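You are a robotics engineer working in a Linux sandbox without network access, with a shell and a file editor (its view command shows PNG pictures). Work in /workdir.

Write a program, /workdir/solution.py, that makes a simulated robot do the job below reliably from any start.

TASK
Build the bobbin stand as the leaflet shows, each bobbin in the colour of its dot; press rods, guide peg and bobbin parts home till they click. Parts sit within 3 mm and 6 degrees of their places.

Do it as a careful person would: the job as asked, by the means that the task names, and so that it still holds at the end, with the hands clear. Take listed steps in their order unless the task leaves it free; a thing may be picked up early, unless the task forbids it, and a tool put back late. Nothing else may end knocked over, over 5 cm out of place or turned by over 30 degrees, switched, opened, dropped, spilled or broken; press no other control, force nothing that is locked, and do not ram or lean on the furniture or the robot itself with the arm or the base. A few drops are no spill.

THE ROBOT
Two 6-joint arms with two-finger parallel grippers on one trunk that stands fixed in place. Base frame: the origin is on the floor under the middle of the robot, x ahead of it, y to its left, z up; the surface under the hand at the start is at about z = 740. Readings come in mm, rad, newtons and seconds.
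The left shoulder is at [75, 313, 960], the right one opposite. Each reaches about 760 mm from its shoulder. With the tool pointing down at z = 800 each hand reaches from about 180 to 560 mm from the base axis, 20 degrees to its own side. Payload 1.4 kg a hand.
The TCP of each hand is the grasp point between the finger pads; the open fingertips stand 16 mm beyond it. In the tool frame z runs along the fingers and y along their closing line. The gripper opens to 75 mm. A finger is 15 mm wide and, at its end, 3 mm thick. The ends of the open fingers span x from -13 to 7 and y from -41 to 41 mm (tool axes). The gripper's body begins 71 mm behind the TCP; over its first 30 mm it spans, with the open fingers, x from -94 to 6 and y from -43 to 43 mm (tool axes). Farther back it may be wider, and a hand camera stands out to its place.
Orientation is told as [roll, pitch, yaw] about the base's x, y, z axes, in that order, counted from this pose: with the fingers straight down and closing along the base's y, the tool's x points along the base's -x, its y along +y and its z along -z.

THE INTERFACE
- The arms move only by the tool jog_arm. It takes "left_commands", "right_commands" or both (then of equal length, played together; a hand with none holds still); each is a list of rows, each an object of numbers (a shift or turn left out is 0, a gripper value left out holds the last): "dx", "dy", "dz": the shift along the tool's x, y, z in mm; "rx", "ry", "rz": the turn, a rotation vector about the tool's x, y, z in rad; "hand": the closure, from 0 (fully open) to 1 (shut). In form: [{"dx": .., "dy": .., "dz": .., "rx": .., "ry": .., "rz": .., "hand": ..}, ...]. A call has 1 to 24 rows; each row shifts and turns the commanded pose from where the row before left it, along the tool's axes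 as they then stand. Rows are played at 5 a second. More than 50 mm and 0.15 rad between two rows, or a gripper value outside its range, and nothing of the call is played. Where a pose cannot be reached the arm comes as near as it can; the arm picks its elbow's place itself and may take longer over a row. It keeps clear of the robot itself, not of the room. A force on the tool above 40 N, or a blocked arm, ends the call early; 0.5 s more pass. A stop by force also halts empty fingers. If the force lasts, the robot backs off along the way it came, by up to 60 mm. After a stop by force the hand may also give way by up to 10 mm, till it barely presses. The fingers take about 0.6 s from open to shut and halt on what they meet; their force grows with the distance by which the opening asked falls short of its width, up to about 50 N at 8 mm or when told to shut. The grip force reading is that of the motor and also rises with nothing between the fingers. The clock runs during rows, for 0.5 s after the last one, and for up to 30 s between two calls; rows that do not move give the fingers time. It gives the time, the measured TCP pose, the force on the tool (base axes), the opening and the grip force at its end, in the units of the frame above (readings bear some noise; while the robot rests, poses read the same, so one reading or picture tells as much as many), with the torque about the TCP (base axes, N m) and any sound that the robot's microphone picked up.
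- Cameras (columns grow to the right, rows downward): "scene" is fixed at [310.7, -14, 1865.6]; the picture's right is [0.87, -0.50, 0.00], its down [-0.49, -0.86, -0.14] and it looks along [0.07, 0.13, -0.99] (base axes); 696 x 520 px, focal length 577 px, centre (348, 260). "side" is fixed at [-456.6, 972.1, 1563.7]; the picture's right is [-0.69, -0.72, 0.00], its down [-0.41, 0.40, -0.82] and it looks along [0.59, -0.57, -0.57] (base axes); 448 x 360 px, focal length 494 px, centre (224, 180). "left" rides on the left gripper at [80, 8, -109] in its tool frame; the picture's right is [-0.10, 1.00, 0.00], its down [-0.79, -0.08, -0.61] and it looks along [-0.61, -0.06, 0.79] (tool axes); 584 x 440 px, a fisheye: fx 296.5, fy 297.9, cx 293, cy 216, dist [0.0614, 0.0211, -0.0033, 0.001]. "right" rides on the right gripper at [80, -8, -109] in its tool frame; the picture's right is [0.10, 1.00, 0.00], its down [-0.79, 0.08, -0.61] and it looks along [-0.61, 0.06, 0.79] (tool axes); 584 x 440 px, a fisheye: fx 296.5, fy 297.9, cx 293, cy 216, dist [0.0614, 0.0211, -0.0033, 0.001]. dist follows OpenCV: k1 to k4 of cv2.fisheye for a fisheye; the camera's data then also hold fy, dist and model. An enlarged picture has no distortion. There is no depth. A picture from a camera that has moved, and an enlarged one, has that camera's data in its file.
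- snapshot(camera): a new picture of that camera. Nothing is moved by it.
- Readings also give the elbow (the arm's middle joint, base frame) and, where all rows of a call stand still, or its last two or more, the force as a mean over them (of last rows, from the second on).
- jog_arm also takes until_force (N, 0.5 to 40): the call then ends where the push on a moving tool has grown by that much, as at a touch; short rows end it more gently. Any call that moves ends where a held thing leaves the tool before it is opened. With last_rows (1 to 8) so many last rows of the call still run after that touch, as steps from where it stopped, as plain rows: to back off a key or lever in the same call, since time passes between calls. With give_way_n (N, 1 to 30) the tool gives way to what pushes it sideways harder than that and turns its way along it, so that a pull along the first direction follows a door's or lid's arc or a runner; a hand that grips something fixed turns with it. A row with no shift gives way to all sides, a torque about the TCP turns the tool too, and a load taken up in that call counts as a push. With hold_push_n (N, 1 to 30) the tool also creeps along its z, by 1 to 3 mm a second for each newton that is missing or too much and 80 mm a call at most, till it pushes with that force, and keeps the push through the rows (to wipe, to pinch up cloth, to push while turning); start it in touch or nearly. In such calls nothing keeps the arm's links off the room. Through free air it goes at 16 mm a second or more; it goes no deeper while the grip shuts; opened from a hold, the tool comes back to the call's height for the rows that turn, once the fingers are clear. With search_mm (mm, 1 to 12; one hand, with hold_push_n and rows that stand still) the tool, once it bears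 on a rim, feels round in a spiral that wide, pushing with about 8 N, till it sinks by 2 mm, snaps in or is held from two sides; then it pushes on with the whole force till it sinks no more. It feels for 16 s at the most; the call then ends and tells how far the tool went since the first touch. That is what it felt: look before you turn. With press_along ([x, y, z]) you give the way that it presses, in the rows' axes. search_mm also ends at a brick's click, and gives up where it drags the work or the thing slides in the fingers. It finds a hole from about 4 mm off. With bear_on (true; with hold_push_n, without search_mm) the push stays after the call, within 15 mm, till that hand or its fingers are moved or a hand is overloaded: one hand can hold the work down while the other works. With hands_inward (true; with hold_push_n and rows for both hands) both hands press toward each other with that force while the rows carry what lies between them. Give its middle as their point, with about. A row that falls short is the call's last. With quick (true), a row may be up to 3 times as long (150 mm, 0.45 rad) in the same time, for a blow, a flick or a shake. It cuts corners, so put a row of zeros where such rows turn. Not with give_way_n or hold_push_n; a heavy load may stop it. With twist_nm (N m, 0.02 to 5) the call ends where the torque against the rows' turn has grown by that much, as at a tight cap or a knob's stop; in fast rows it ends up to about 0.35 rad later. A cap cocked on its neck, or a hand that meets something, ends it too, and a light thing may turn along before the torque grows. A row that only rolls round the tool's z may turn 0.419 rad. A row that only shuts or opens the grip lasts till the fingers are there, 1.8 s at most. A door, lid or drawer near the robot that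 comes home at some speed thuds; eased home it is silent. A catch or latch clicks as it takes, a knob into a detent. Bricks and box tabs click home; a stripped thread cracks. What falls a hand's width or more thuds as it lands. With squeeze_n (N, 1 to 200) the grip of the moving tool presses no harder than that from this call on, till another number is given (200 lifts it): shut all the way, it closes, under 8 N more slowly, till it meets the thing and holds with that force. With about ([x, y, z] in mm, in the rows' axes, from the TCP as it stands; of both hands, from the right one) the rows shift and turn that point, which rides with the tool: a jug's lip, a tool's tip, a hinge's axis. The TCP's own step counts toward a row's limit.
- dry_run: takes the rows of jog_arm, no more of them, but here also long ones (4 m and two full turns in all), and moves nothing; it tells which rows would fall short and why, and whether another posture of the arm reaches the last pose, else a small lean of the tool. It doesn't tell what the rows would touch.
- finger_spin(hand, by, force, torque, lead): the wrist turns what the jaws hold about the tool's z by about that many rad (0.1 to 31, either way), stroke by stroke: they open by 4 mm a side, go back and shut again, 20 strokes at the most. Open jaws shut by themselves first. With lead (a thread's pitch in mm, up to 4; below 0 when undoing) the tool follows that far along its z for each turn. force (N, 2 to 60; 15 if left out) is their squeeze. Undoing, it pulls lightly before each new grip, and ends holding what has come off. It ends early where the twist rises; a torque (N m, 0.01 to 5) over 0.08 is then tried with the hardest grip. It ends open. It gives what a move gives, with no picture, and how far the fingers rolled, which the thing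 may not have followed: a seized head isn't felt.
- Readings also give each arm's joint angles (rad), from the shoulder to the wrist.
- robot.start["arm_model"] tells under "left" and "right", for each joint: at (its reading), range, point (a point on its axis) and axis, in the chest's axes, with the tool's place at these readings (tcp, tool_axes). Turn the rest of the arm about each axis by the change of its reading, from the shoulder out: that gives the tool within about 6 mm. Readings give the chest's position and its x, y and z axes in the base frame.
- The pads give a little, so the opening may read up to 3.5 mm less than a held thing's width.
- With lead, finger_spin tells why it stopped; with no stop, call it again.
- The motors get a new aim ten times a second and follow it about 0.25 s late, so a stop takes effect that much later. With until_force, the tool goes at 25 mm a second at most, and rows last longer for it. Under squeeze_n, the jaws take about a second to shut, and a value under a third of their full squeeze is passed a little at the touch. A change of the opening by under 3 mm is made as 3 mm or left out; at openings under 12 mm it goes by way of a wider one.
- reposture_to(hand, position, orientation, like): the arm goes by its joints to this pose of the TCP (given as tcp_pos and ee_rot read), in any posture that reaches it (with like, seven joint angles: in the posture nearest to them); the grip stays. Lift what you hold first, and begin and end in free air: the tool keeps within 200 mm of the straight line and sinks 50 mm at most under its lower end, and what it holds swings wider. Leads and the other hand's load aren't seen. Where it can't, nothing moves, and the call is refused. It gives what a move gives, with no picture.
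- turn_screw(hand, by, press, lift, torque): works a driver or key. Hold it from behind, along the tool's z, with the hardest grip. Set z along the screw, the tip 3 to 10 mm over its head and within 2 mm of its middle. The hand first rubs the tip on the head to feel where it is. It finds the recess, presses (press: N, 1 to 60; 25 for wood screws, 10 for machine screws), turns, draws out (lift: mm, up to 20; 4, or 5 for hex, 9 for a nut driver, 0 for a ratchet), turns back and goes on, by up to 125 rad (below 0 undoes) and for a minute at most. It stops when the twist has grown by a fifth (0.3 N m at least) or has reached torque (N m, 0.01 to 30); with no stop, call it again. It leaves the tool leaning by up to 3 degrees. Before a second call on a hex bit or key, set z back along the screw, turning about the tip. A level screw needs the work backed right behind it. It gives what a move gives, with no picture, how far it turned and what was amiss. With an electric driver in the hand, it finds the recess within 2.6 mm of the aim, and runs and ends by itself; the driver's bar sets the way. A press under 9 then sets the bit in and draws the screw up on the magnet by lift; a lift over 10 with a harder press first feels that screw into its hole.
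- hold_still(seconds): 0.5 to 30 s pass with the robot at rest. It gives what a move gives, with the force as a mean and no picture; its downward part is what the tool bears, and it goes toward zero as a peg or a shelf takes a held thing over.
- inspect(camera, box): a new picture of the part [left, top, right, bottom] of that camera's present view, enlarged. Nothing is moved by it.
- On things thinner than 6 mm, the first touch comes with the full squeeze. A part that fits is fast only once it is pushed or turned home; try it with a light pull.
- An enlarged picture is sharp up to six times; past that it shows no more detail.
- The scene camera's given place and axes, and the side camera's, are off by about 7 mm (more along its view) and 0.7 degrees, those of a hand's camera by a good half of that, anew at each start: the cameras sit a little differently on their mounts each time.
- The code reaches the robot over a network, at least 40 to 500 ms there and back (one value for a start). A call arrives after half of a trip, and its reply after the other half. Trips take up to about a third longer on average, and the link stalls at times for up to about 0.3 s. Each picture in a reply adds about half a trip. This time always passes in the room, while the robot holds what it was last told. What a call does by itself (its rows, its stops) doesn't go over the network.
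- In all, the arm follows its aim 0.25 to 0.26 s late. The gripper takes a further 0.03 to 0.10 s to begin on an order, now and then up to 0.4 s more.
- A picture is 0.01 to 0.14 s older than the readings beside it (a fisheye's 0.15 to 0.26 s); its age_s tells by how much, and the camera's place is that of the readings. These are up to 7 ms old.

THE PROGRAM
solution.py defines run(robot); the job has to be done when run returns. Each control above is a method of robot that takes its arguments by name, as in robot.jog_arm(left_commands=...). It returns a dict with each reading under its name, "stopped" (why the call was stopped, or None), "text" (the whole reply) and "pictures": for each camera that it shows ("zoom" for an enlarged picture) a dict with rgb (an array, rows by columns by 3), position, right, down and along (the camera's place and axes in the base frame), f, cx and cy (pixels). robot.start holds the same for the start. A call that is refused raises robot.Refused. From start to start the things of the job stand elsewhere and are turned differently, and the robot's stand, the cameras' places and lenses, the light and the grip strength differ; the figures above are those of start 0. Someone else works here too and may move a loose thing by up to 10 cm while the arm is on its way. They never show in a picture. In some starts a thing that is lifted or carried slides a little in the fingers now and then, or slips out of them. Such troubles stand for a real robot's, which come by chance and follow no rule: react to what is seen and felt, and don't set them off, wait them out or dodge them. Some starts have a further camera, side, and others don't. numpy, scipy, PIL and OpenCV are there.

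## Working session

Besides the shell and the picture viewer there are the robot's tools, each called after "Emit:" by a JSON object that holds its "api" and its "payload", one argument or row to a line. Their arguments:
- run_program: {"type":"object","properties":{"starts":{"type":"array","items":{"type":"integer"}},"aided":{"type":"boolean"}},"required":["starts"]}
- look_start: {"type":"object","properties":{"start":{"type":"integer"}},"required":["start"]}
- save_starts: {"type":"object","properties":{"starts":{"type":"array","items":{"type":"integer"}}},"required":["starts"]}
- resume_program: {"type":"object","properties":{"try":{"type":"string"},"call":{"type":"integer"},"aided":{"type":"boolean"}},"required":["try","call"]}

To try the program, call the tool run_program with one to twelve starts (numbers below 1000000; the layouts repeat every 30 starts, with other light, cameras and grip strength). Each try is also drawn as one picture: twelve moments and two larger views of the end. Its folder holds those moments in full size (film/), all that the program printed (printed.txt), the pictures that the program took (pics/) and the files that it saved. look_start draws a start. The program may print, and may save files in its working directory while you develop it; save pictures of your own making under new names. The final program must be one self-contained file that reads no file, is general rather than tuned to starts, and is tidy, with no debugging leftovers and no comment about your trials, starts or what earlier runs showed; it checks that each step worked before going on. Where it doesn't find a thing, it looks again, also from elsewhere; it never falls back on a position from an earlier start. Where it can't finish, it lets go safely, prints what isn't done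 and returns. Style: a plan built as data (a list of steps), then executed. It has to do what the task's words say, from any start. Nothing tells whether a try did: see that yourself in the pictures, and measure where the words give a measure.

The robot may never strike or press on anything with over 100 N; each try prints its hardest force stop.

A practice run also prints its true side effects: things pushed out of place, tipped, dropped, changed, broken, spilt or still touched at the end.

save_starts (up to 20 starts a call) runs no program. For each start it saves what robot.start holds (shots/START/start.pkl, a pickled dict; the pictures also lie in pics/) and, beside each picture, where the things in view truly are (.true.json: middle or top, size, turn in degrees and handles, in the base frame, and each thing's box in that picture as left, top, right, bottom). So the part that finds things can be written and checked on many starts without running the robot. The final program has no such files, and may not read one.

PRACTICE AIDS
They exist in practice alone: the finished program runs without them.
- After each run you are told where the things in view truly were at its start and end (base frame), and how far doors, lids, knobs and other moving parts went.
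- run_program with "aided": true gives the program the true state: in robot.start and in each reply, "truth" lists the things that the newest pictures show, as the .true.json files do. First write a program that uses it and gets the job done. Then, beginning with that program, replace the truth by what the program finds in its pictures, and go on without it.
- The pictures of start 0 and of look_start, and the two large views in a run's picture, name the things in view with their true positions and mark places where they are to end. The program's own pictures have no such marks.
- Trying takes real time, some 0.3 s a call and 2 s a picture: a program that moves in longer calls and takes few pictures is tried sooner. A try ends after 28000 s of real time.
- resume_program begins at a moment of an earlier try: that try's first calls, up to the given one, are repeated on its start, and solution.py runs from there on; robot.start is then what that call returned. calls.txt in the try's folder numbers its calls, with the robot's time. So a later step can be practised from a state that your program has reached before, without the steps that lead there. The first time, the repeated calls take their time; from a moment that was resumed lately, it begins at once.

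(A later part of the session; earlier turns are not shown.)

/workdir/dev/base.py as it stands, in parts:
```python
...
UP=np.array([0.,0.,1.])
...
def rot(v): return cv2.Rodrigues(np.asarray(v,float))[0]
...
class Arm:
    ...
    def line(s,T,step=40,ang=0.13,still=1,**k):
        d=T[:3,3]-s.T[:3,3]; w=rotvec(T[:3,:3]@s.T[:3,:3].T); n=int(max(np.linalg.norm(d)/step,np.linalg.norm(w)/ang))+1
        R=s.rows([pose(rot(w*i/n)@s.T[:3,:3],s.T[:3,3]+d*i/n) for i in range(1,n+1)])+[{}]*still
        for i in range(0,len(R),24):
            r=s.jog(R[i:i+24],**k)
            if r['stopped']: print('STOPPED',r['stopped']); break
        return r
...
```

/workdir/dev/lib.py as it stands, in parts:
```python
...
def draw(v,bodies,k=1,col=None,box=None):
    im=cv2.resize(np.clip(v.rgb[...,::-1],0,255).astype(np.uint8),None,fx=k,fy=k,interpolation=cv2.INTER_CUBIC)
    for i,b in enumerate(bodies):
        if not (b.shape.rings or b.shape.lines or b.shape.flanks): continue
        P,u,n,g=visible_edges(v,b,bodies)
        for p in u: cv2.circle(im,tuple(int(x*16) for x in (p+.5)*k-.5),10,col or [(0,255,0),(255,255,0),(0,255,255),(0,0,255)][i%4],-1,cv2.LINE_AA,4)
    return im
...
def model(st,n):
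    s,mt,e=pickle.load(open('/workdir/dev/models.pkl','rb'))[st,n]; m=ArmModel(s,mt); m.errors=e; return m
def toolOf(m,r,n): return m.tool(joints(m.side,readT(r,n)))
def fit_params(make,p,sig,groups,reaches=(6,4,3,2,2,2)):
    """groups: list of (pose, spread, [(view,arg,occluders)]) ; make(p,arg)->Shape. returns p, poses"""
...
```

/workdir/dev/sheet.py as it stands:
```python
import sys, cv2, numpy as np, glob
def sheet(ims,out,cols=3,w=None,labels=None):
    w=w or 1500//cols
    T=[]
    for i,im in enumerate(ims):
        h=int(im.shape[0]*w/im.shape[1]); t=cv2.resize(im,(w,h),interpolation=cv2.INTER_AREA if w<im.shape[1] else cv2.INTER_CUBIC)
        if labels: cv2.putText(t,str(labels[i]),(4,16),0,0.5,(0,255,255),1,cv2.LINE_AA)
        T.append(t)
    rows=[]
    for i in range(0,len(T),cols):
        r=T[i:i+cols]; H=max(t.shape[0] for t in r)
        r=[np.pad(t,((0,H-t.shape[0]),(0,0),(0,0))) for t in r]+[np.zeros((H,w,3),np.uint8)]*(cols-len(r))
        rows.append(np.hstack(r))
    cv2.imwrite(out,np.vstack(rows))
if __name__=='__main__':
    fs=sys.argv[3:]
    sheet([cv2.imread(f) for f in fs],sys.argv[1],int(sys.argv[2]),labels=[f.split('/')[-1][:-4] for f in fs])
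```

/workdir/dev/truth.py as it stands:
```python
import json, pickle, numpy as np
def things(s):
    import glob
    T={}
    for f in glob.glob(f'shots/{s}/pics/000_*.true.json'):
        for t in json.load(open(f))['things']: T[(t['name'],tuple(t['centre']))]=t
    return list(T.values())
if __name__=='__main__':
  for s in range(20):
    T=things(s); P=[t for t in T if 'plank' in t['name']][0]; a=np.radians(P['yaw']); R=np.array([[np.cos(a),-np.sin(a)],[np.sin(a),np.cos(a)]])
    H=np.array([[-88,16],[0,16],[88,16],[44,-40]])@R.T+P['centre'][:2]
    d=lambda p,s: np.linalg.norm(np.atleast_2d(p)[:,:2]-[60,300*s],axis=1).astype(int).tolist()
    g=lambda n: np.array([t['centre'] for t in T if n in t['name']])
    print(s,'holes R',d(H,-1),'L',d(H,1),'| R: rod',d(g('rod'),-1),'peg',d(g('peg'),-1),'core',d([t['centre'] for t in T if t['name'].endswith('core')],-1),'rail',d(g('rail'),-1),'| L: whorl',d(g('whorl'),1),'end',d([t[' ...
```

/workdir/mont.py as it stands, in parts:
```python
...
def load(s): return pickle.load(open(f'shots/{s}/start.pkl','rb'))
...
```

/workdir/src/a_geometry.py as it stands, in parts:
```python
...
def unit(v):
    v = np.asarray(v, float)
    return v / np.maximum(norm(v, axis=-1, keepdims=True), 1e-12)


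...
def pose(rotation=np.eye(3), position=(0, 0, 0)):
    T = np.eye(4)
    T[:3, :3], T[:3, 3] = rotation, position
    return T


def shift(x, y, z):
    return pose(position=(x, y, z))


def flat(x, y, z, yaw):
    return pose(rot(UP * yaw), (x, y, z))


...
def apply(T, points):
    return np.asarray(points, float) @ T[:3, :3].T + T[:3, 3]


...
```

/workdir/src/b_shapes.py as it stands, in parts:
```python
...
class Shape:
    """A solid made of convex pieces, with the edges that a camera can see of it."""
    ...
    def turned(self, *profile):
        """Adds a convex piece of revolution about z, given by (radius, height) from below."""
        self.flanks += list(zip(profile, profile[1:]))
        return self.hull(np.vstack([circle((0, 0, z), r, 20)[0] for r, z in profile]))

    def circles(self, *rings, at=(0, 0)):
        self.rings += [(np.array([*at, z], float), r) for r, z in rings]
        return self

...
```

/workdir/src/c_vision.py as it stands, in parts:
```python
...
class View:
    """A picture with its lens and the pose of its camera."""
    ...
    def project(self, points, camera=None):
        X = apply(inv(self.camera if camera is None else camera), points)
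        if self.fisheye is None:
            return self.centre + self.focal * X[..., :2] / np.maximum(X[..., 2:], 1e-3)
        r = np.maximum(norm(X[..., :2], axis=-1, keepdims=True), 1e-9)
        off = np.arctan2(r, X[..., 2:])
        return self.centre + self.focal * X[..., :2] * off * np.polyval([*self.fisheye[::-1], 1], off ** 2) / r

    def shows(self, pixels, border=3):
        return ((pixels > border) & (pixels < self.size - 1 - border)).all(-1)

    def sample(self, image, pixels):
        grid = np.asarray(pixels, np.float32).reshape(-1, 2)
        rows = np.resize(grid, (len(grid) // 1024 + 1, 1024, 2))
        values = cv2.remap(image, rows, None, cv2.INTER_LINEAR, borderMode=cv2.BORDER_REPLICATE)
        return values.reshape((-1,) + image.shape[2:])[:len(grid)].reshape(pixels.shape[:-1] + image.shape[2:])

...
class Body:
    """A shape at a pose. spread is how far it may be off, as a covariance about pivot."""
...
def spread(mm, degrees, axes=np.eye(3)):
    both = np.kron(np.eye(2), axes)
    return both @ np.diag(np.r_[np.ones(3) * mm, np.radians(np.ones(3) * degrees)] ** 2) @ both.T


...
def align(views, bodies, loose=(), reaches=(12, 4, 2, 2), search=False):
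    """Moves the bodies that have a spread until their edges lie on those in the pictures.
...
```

View /workdir/pics/a.png

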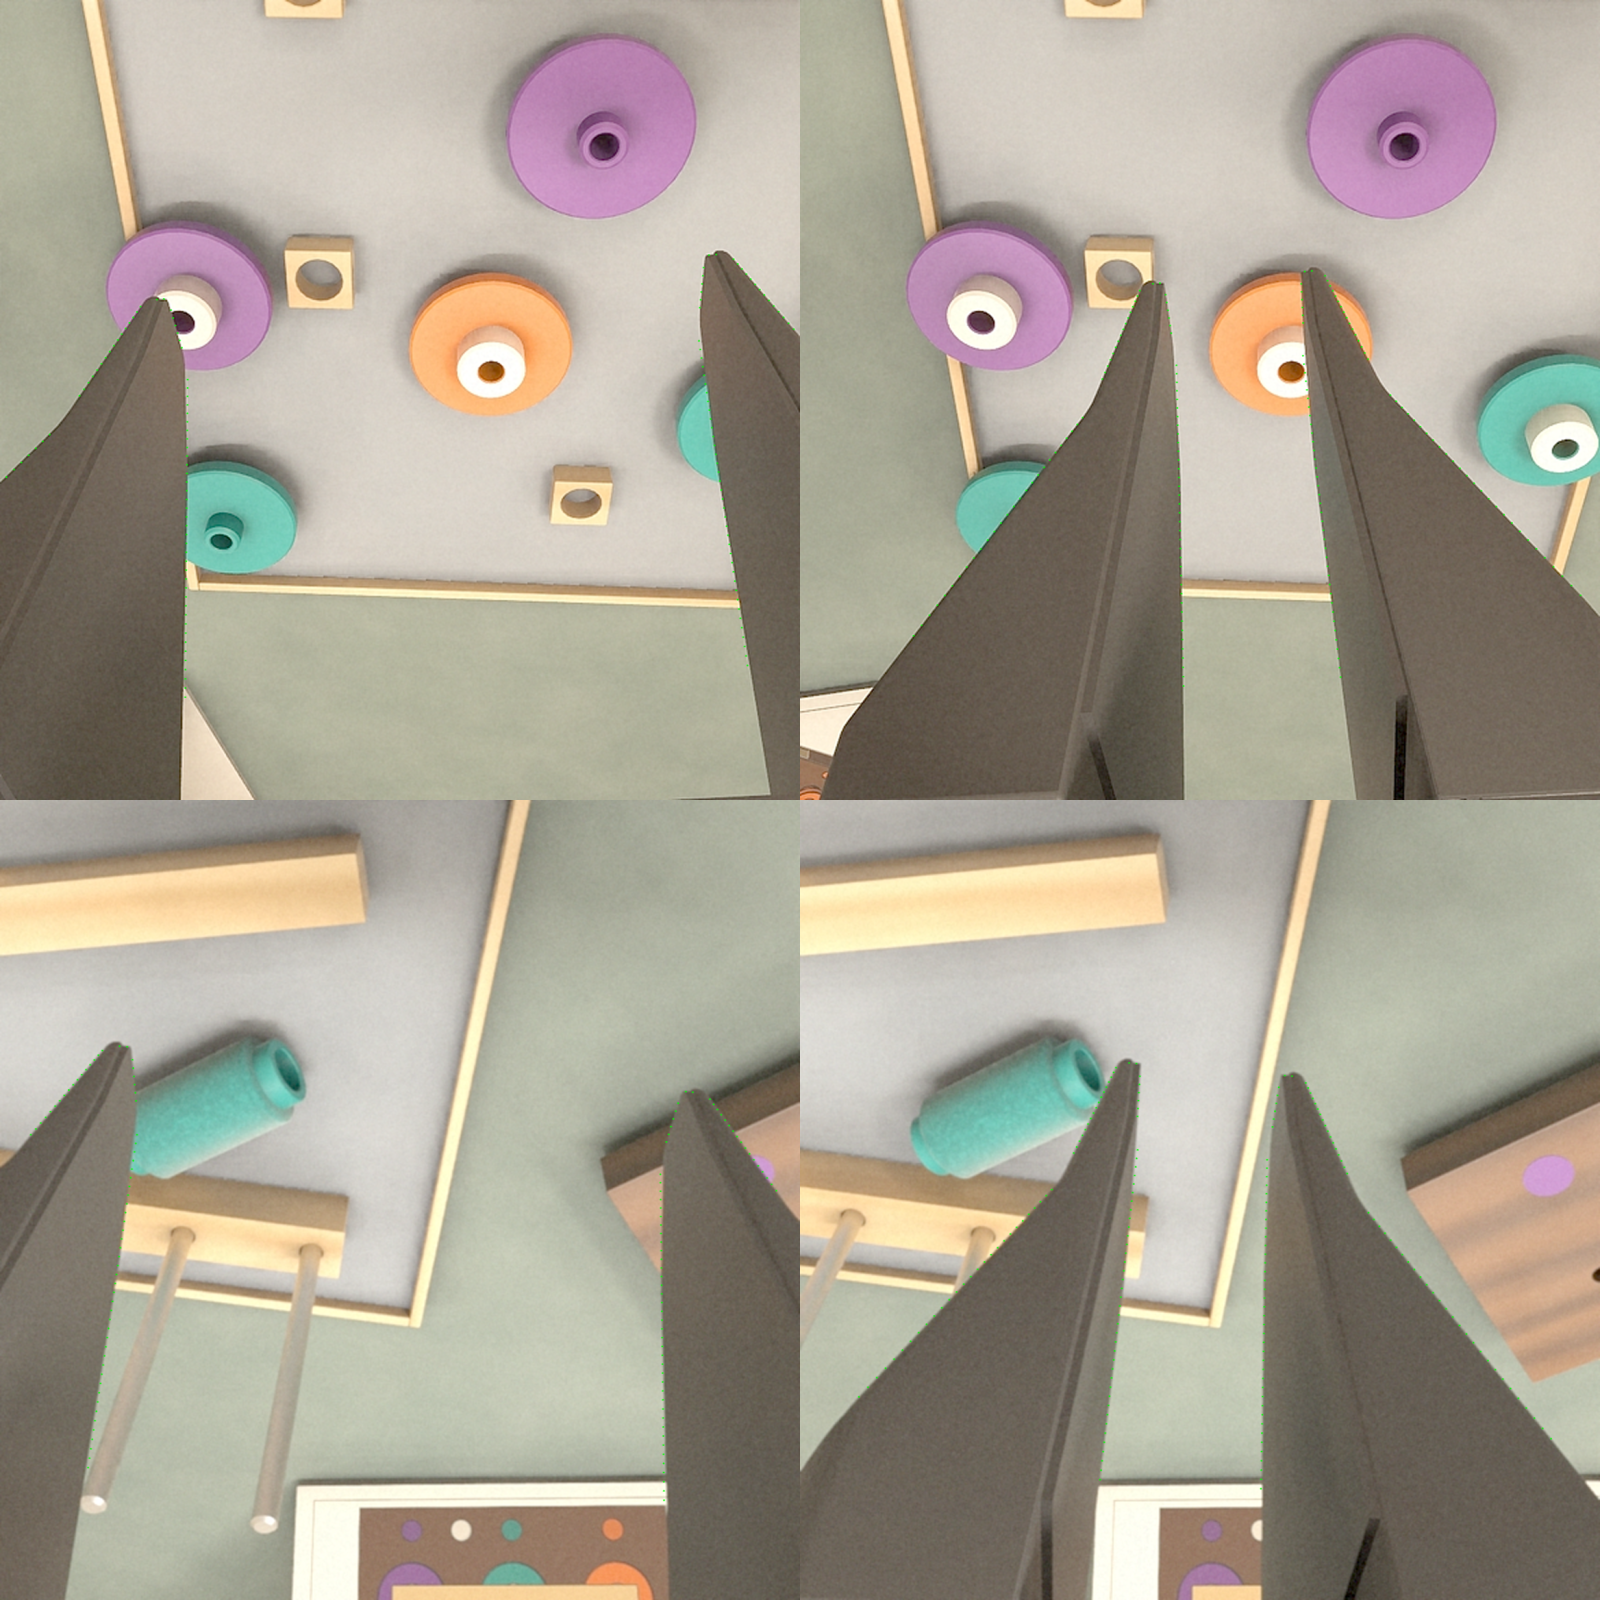

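```bash
cd /workdir; cat > dev/t13.py <<'EOF'
exec(open('dev/lib.py').read())
log=pickle.load(open('runs/004_start0/log.pkl','rb')); M={n:model(0,n) for n in SIDES}
V=[]
for tag,r,c in log:
    n='left' if tag[0]=='L' else 'right'
    if 'dist' not in c: V.append(View(c,toolOf(M[n],r,n)@M[n].mount))
def whorl(p,a):
    rf,zf,z0,z1,rs,rb,c,c2=p
    return Shape().turned((rf,0),(rf,zf)).turned((30-c,z0),(30,z0+c),(30,z1-c),(30-c,z1)).turned((rs,z1),(rs,28-c2),(rs-c2,28)).circles((rf,0),(30,z0+c),(30,z1-c),(30-c,z1),(rs,z1),(rs,28-c2),(rs-c2,28),(rb,28))
def end(p,a):
    rs,z0,z1,rh,rb,c,c2=p
    return Shape().turned((rs,0),(rs,z0)).turned((30-c,z0),(30,z0+c),(30,z1-c),(30-c,z1)).turned((rh,z1),(rh,30-c2),(rh-c2,30)).circles((30,z0+c),(30,z1-c),(30-c,z1),(rh,z1),(rh,30-c2),(rh-c2,30),(rb,30))
def core(p,a):
    r,z0,rt,rb,c,c2=p
    return Shape().turned((rt-c,0),(rt,c),(rt,70-c),(rt-c,70)).turned((r-c2,z0),(r,z0+c2),(r,70-z0-c2),(r-c2,70-z0)).circles(*[(rr,zz) for rr,z in ((rt-c,0),(rt,c),(rb,0),(r-c2,z0)) for zz in (z,70-z)])
def peg(p,a):
    rp,z0,r1,z1,r2,z2,r3,z3,r4,z4,r5,z5,r6=p
    return Shape().turned((rp,.7),(rp,z0)).turned((r1,z0),(r1,z1),(r2,z2)).turned((r2,z2),(r3,z3),(r4,z4),(r5,z5),(r6,60)).circles((rp,.7),(r1,z0),(r6,60))
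def lying(c,yaw,L,flip=1): return flat(*c,np.radians(yaw))@pose(rot(EY*flip*np.pi/2))@shift(0,0,-L/2)
jobs=[('whorl',whorl,[22,4,9,17,8,4.8,.8,.8],[(shift(293,523,746),[0]),(shift(293,523,746),[2]),(shift(452,365,746),[5])]),
 ('end',end,[8,11,19,12,4.6,.8,.8],[(shift(374,483,746),[1]),(shift(374,483,746),[3]),(shift(343,375,746),[4]),(shift(343,375,746),[5])]),
 ('core',core,[16.5,8,12,8.3,.7,1],[(lying((209,-136,762.5),-130,70),[6]),(lying((235,-80,762.5),-91,70),[8]),(lying((209,-136,762.5),-130,70),[9]),(lying((235,-80,762.5),-91,70),[10])]),
 ('peg',peg,[4.5,12,9,24,5.5,36,5.8,40,9,52,8.3,56,5],[(lying((246,-190,755),-118,60),[7])])]
ims=[]
for name,f,p,gs in jobs:
    G=[]
    for T,vs in gs:
        best=None
        for flip in ([0,1] if name in('peg',) else [0]):
          for dy in ([0,90] if name in ('peg','core') else [0]):
            L=60 if name=='peg' else 70; c=apply(T,[0,0,L/2]); T1=shift(*c)@pose(rot(UP*np.radians(180*flip+dy)))@shift(*-c)@T
            b=Body(f(np.array(p,float),0),T1,spread(3,2),pivot=(0,0,20)); align([V[i] for i in vs],[b],reaches=(40,10,4),search=True)
            if best is None or b.match>best.match: best=b
        G.append((best.pose,spread(2,2),[(V[i],0,[]) for i in vs]))
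    print(name); p,Ts=fit_params(f,p,1.5,G,reaches=(10,8,6,4,3,2,2))
    for g,T in zip(G,Ts):
        print('   ',T[:3,3],T[:3,2]); ims.append(draw(g[2][0][0],[Body(f(p,0),T)],1))
sheet(ims,'pics/a.png',4,480)
EOF
python3 dev/t13.py
```

```text
whorl
match 0.88 p [20.07  4.    9.92 17.98  7.81  5.06  1.01  1.22] 
   sd [0.05 1.5  0.03 0.02 0.01 0.02 0.01 0.02]
    [294.49 524.52 747.51] [-0. -0.  1.]
    [292.86 524.37 747.36] [-0. -0.  1.]
    [453.11 365.05 747.11] [-0. -0.  1.]
end
match 0.84 p [ 8.   10.83 19.01 12.22  4.87  1.01  0.  ] 
   sd [1.5  0.03 0.02 0.01 0.05 0.01 0.01]
    [375.29 483.37 746.36] [-0. -0.  1.]
    [373.45 482.9  745.76] [-0.  0.  1.]
    [343.24 376.29 746.16] [-0. -0.  1.]
    [343.29 376.24 746.08] [-0. -0.  1.]
core
match 0.71 p [16.58  8.06 11.98  8.61  0.52  0.66] 
   sd [0.02 0.02 0.02 0.04 0.02 0.04]
    [ 181.63 -113.65  763.6 ] [ 0.76 -0.65  0.01]
    [199.11 -80.46 763.42] [ 1.   -0.02 -0.  ]
    [ 182.6  -114.34  763.87] [ 0.76 -0.65  0.  ]
    [199.99 -80.63 763.14] [ 1.   -0.02  0.  ]
peg
match 0.92 p [ 4.46 12.17  9.   26.14  5.96 36.64  6.14 39.85  9.1  50.85  8.74 57.54  4.97] 
   sd [0.04 0.09 0.07 0.32 0.18 0.63 0.79 1.46 0.13 0.65 0.2  0.43 0.68]
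    [ 219.08 -177.22  756.04] [ 0.88 -0.47  0.  ]
```

View /workdir/pics/a.png

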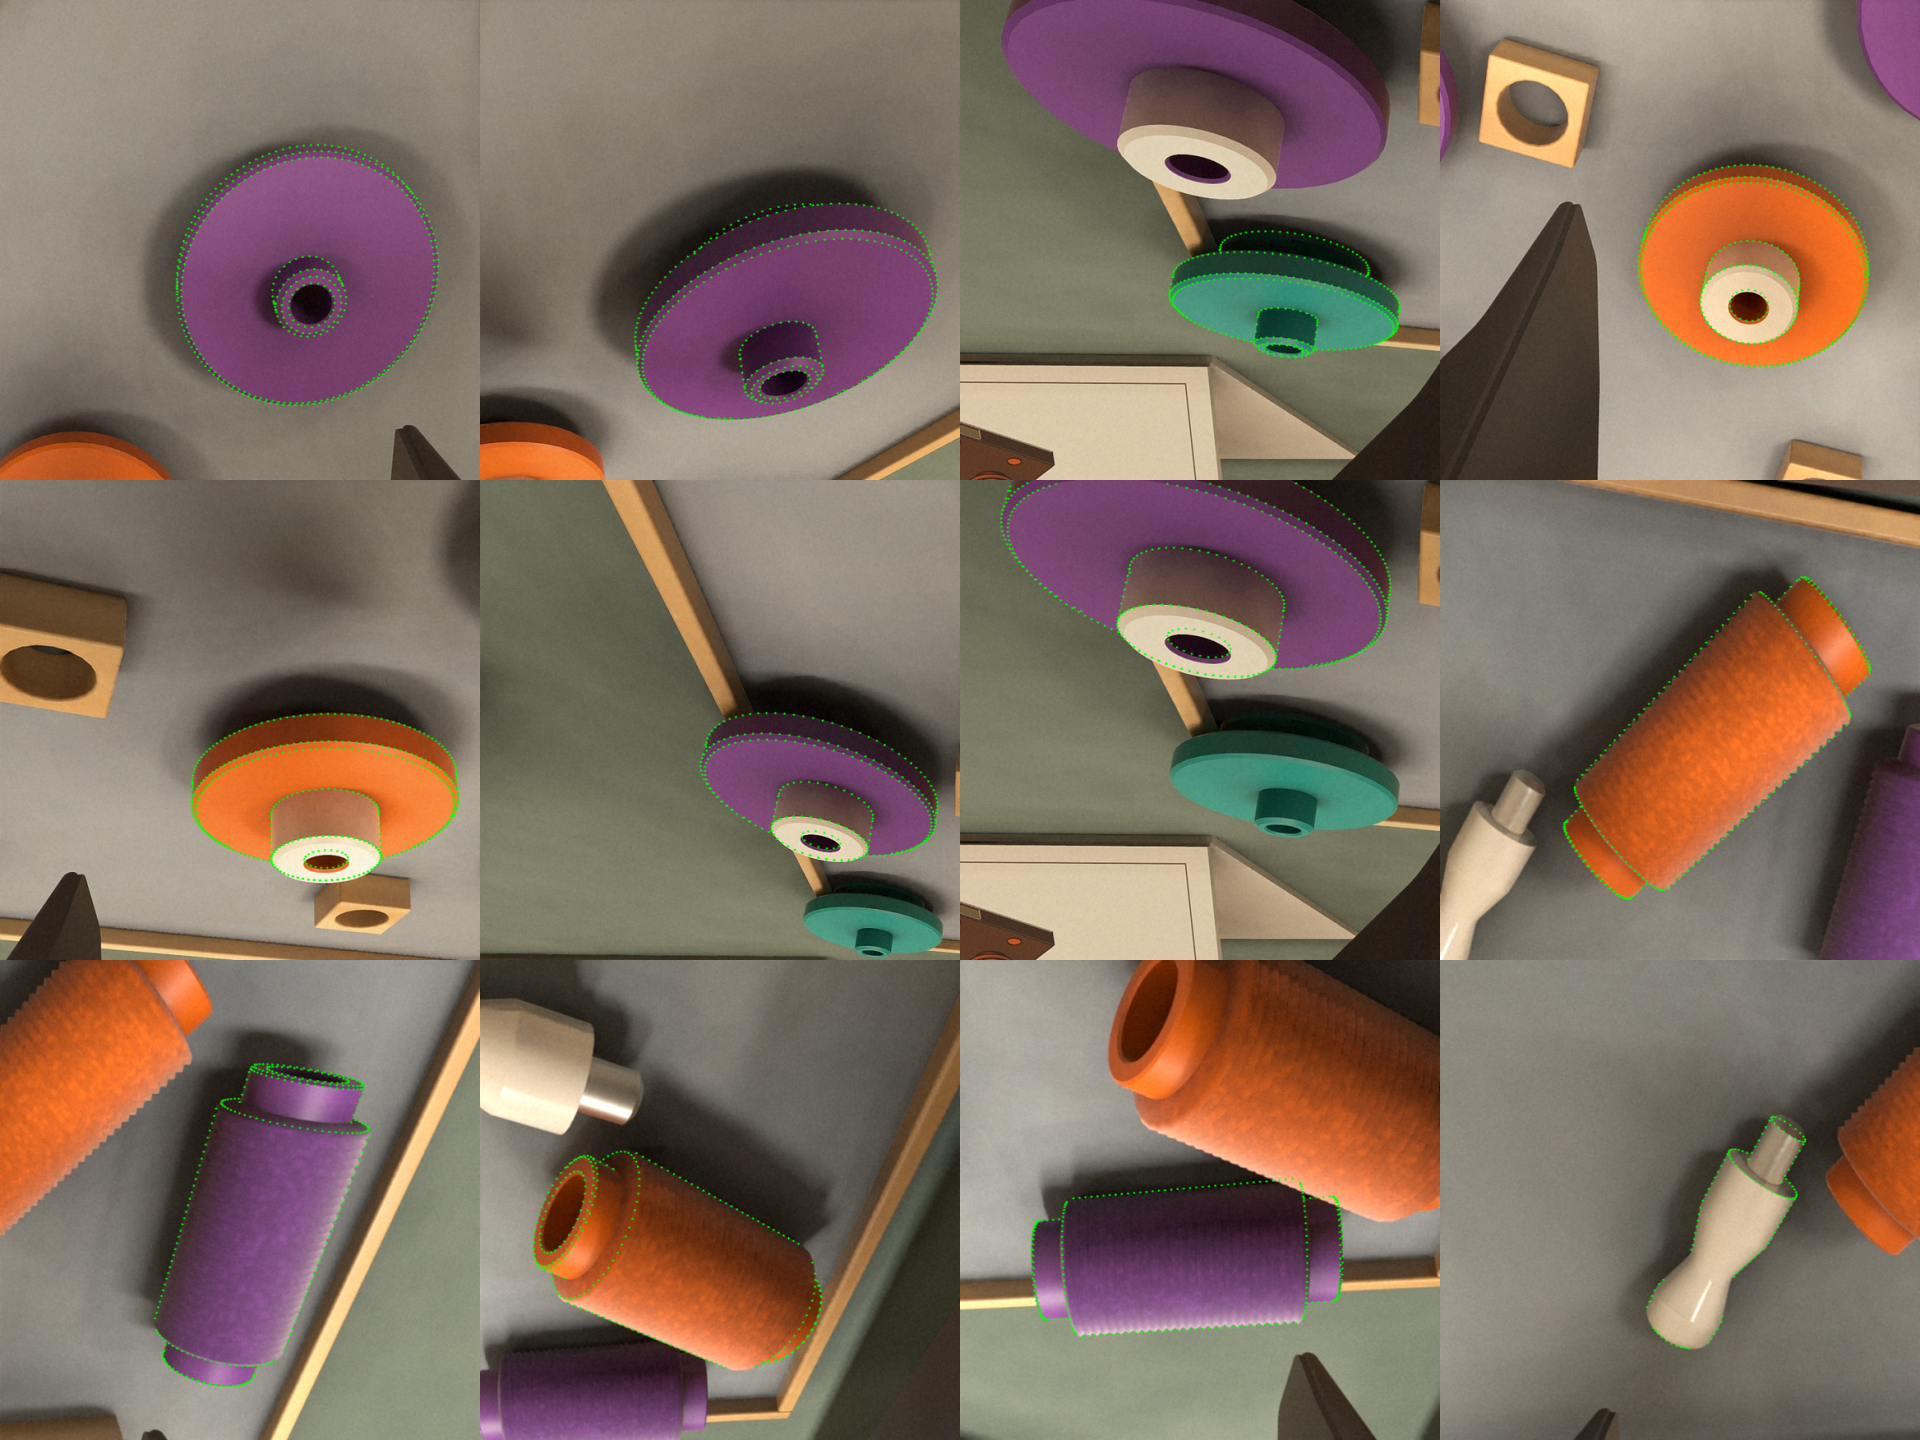

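```bash
cd /workdir
ls shots/*/pics/000_side.png | head -20; python3 dev/sheet.py pics/a.png 3 $(ls shots/*/pics/000_side.png | head -6)
```

```text
shots/0/pics/000_side.png
shots/1/pics/000_side.png
shots/10/pics/000_side.png
shots/11/pics/000_side.png
shots/12/pics/000_side.png
shots/13/pics/000_side.png
shots/14/pics/000_side.png
shots/15/pics/000_side.png
shots/16/pics/000_side.png
shots/17/pics/000_side.png
shots/18/pics/000_side.png
shots/19/pics/000_side.png
shots/2/pics/000_side.png
shots/3/pics/000_side.png
shots/4/pics/000_side.png
shots/5/pics/000_side.png
shots/6/pics/000_side.png
shots/7/pics/000_side.png
shots/8/pics/000_side.png
shots/9/pics/000_side.png
```

View /workdir/pics/a.png

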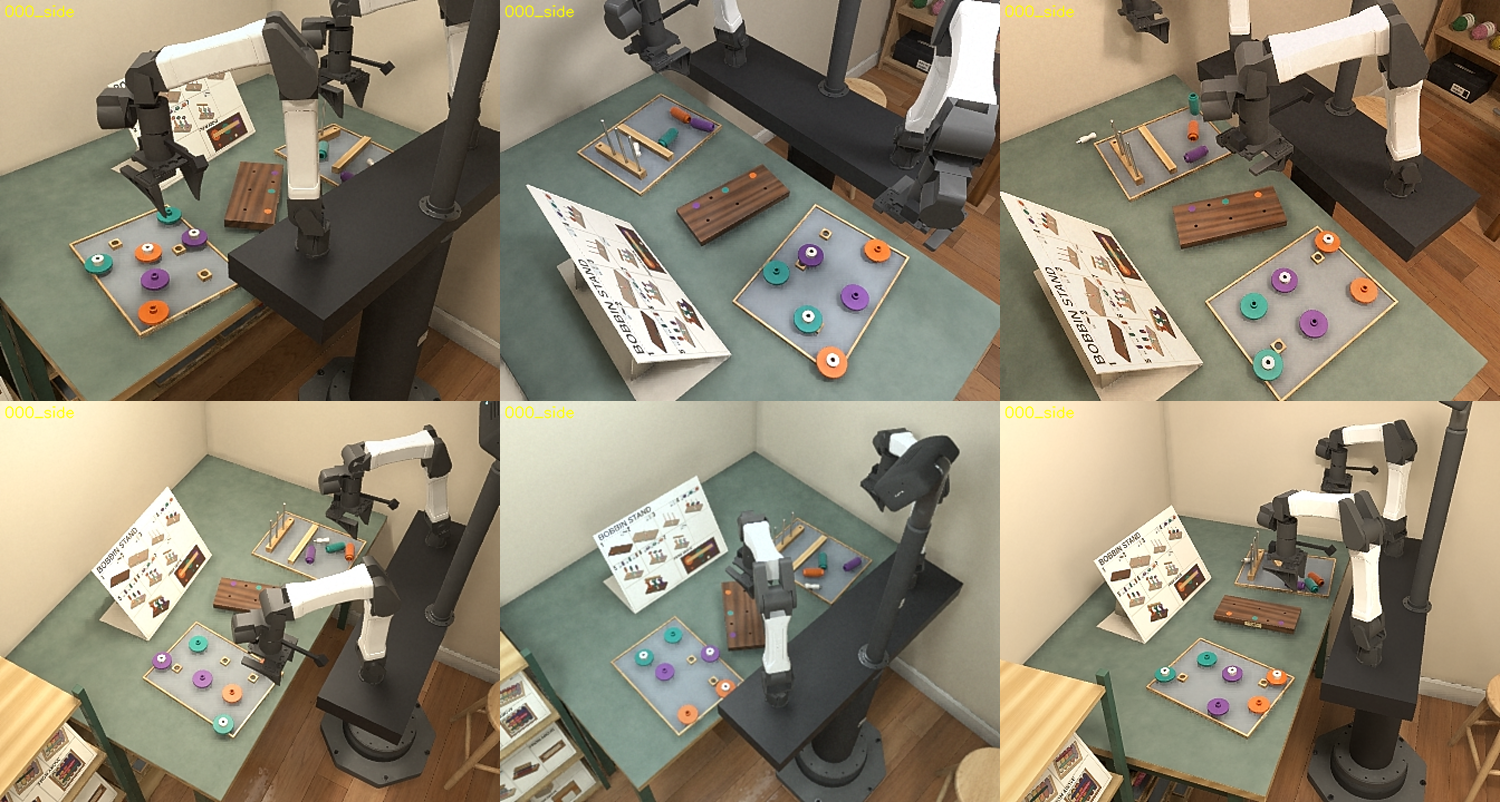

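```bash
cd /workdir; cat > dev/t14.py <<'EOF'
exec(open('dev/lib.py').read())
from truth import things
def quad(v):
    g=cv2.GaussianBlur(v.rgb,(0,0),.8).min(-1); best=None
    for th in range(120,240,10):
        m=cv2.morphologyEx((g>th).astype(np.uint8),cv2.MORPH_OPEN,np.ones((2,2)))
        for c in cv2.findContours(m,cv2.RETR_EXTERNAL,cv2.CHAIN_APPROX_NONE)[0]:
            a=cv2.contourArea(c)
            if a<3000: continue
            p=cv2.approxPolyDP(cv2.convexHull(c),4,True)[:,0]
            if len(p)!=4 or not v.shows(p,2).all(): continue
            mk=np.zeros_like(m); cv2.fillPoly(mk,[p],1); ink=1-m[mk>0].mean(); sc=a/cv2.contourArea(p)
            if sc>.93 and .05<ink<.5 and (best is None or a>best[0]): best=(a,p)
    return None if best is None else best[1].astype(float)
def ray(v,u): return unit(np.c_[(u-v.centre)/v.focal,np.ones(len(u))])@v.camera[:3,:3].T
ims=[]
for s in range(20):
    P=pickle.load(open(f'shots/{s}/start.pkl','rb'))['pictures']; a,b=View(P['scene']),View(P['side']); qa,qb=quad(a),quad(b)
    if s in(1,11):
        for v in(a,b): ims.append(draw(v,[Body(Shape().box((-110,-430,830),(130,430,893)),np.eye(4))],2))
    if qa is None or qb is None: print(s,qa is None,qb is None); continue
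    best=None
    for k in range(4):
        X=[];E=0
        for r1,r2 in zip(ray(a,qa),ray(b,np.roll(qb,k,0))):
            t=np.linalg.lstsq(np.c_[r1,-r2],b.camera[:3,3]-a.camera[:3,3],rcond=None)[0]; p1=a.camera[:3,3]+t[0]*r1; p2=b.camera[:3,3]+t[1]*r2; X.append((p1+p2)/2); E+=norm(p1-p2)
        if best is None or E<best[0]: best=(E,np.array(X))
    X=best[1]; X=X[np.argsort(X[:,2])]; T=things(s); pl=[t for t in T if 'plank' in t['name']][0]
    d=unit(X[1]-X[0]); n=np.cross(UP,d); n*=np.sign(n[0]); gap=lambda c: (X[0]-c)@n
    print(s,round(best[0]/4),X.round().astype(int).tolist(),'plank gap',round(gap(pl['centre'])),'min gap',min((round(gap(t['centre'])),t['name'][-6:]) for t in T))
sheet(ims,'pics/a.png',2,800)
EOF
python3 dev/t14.py
```

```text
0 False True
1 True False
2 False True
3 False True
4 25 [[713, 231, 759], [683, -174, 775], [859, 230, 1015], [825, -180, 1029]] plank gap 228 min gap (116, 'in rod')
5 True True
6 False True
7 False True
8 True False
9 5 [[649, -168, 731], [640, 253, 731], [792, 259, 992], [803, -162, 995]] plank gap 223 min gap (114, 'in end')
10 False True
11 3 [[728, 433, 735], [739, 18, 743], [877, 437, 1000], [886, 26, 1008]] plank gap 223 min gap (79, 'in end')
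12 False True
13 21 [[698, -115, 722], [755, 309, 730], [846, -138, 987], [907, 286, 994]] plank gap 275 min gap (95, 'de peg')
14 True True
15 True True
16 False True
17 8 [[672, -243, 750], [643, 173, 755], [821, -233, 1014], [789, 183, 1016]] plank gap 172 min gap (17, 'in end')
18 True False
19 11 [[733, 290, 720], [792, -125, 728], [881, 318, 989], [941, -97, 993]] plank gap 228 min gap (121, 'in end')
```

View /workdir/pics/a.png

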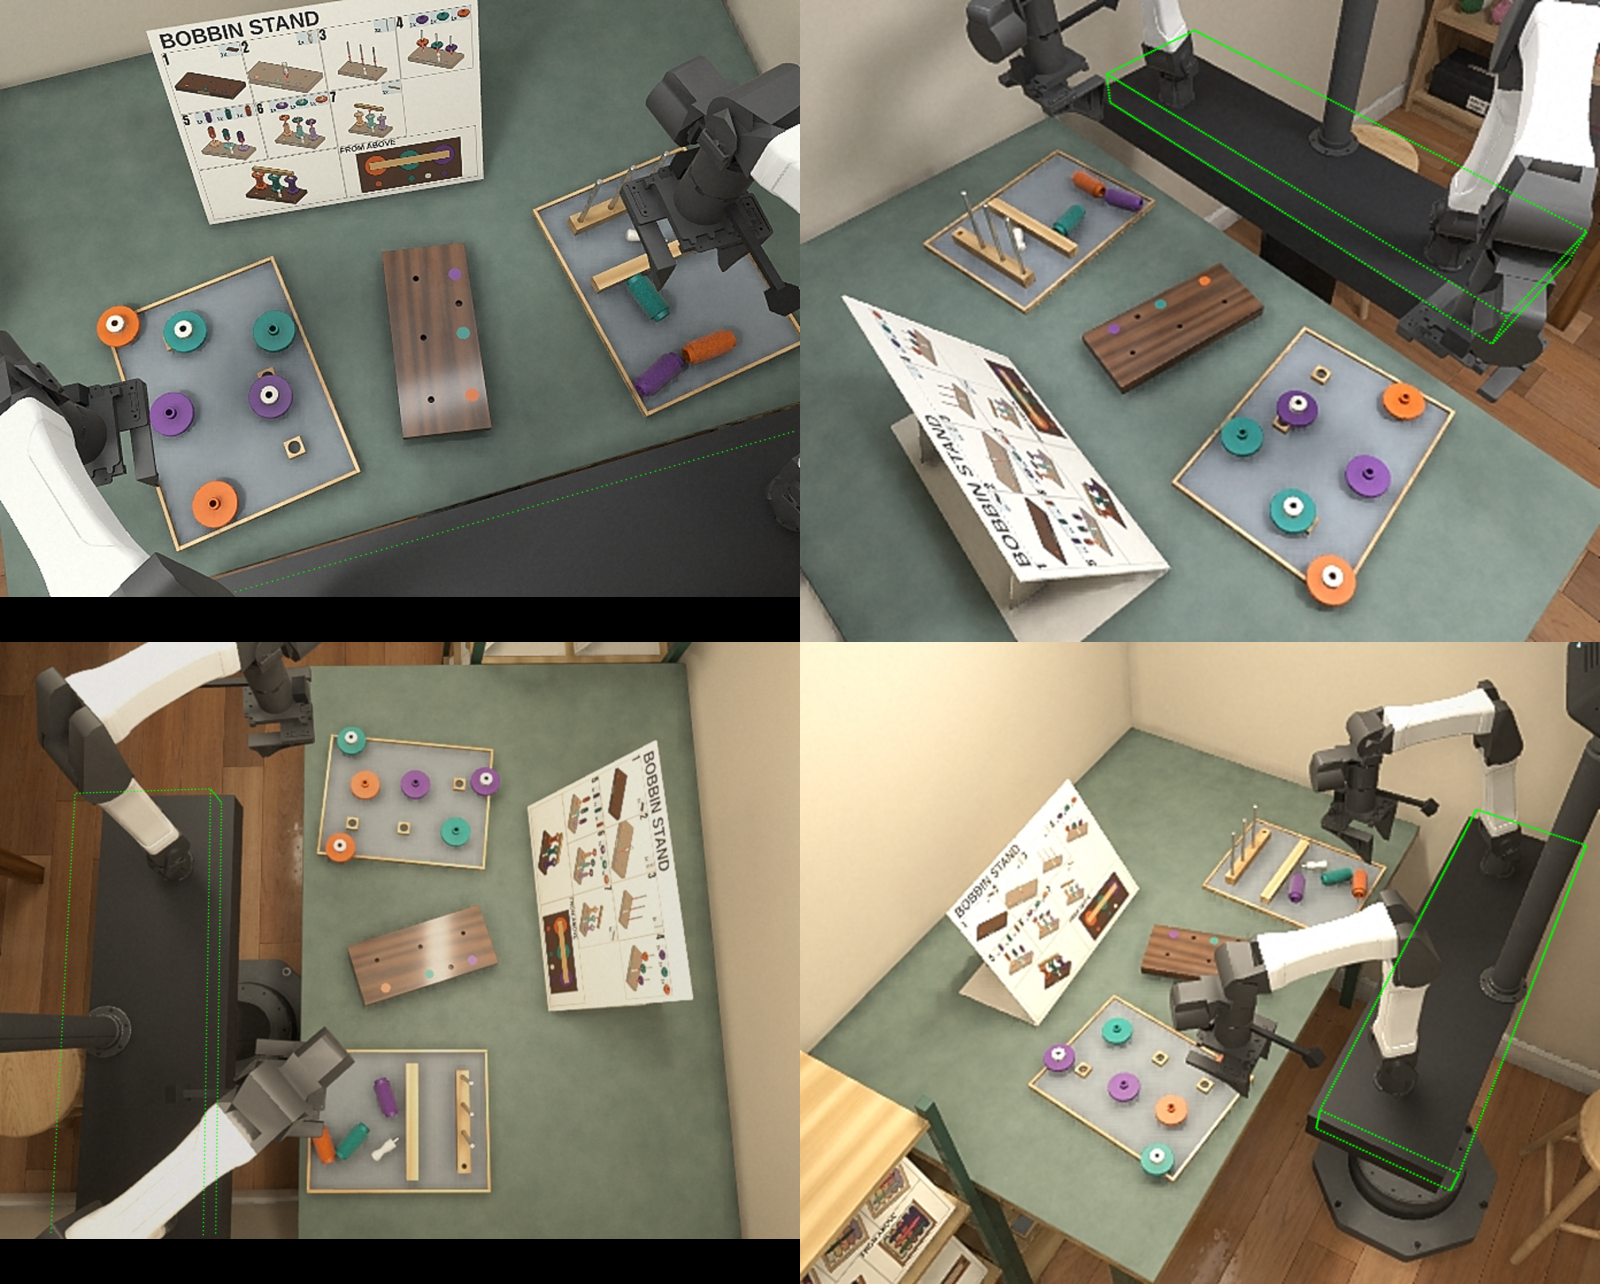

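```bash
cd /workdir; cat > dev/t15.py <<'EOF'
exec(open('dev/lib.py').read())
ims=[]
for s in range(20):
    S=pickle.load(open(f'shots/{s}/start.pkl','rb')); v=View(S['pictures']['scene'])
    Y,X=np.meshgrid(np.arange(1000,-800,-3.),np.arange(1000,0,-3.)); u=v.project(np.stack([X,Y,0*X+740],-1)); im=(v.sample(v.rgb,u)*v.shows(u,0)[...,None])[...,::-1].astype(np.uint8).copy()
    for y in range(-600,1000,200): cv2.line(im,((1000-y)//3,0),((1000-y)//3,333),(0,255,255) if y==0 else (255,255,0),1)
    for x in range(200,1000,200): cv2.line(im,(0,(1000-x)//3),(600,(1000-x)//3),(255,255,0),1)
    ims.append(im); print(s,S['left_tcp_pos'],S['right_tcp_pos'],S['right_ee_rot'][2])
sheet(ims,'pics/a.png',4,490,labels=range(20))
EOF
python3 dev/t15.py
```

```text
0 [235.8, 489.6, 968.7] [264.2, -69.0, 969.2] 0.002
1 [276.8, 441.0, 966.5] [325.7, -223.2, 1009.2] 0.0
2 [249.4, 476.5, 968.6] [274.3, -450.0, 968.5] 0.0
3 [320.0, 95.8, 969.7] [323.8, -225.9, 969.3] -0.002
4 [271.2, 447.3, 968.4] [251.8, -477.2, 1012.1] 0.002
5 [302.4, 139.6, 1018.1] [266.8, -458.3, 966.9] -0.004
6 [252.6, 477.6, 968.1] [269.7, -448.6, 966.6] 0.0
7 [305.2, 133.2, 968.7] [252.3, -477.0, 1000.2] -0.004
8 [320.9, 94.9, 969.7] [313.3, -114.5, 969.0] 0.004
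9 [313.4, 114.4, 991.3] [238.9, -486.5, 1001.9] -0.005
10 [312.4, 114.7, 969.4] [250.2, -475.9, 967.9] -0.004
11 [244.1, 483.7, 1000.6] [263.7, -68.5, 1016.8] 0.002
12 [307.5, 125.3, 969.0] [266.6, -455.6, 966.5] -0.001
13 [300.4, 147.1, 969.5] [268.2, -455.5, 966.7] -0.002
14 [260.7, 467.0, 967.3] [313.8, -114.6, 969.2] 0.003
15 [277.1, 444.2, 967.6] [245.1, -481.6, 967.8] -0.003
16 [295.7, 154.7, 969.3] [270.2, -454.2, 987.4] -0.002
17 [272.6, 20.4, 969.6] [209.4, -514.5, 968.3] -0.002
18 [263.5, 68.8, 969.5] [333.9, -298.8, 999.9] -0.003
19 [260.7, 462.5, 967.3] [301.0, -142.1, 1004.0] 0.001
```

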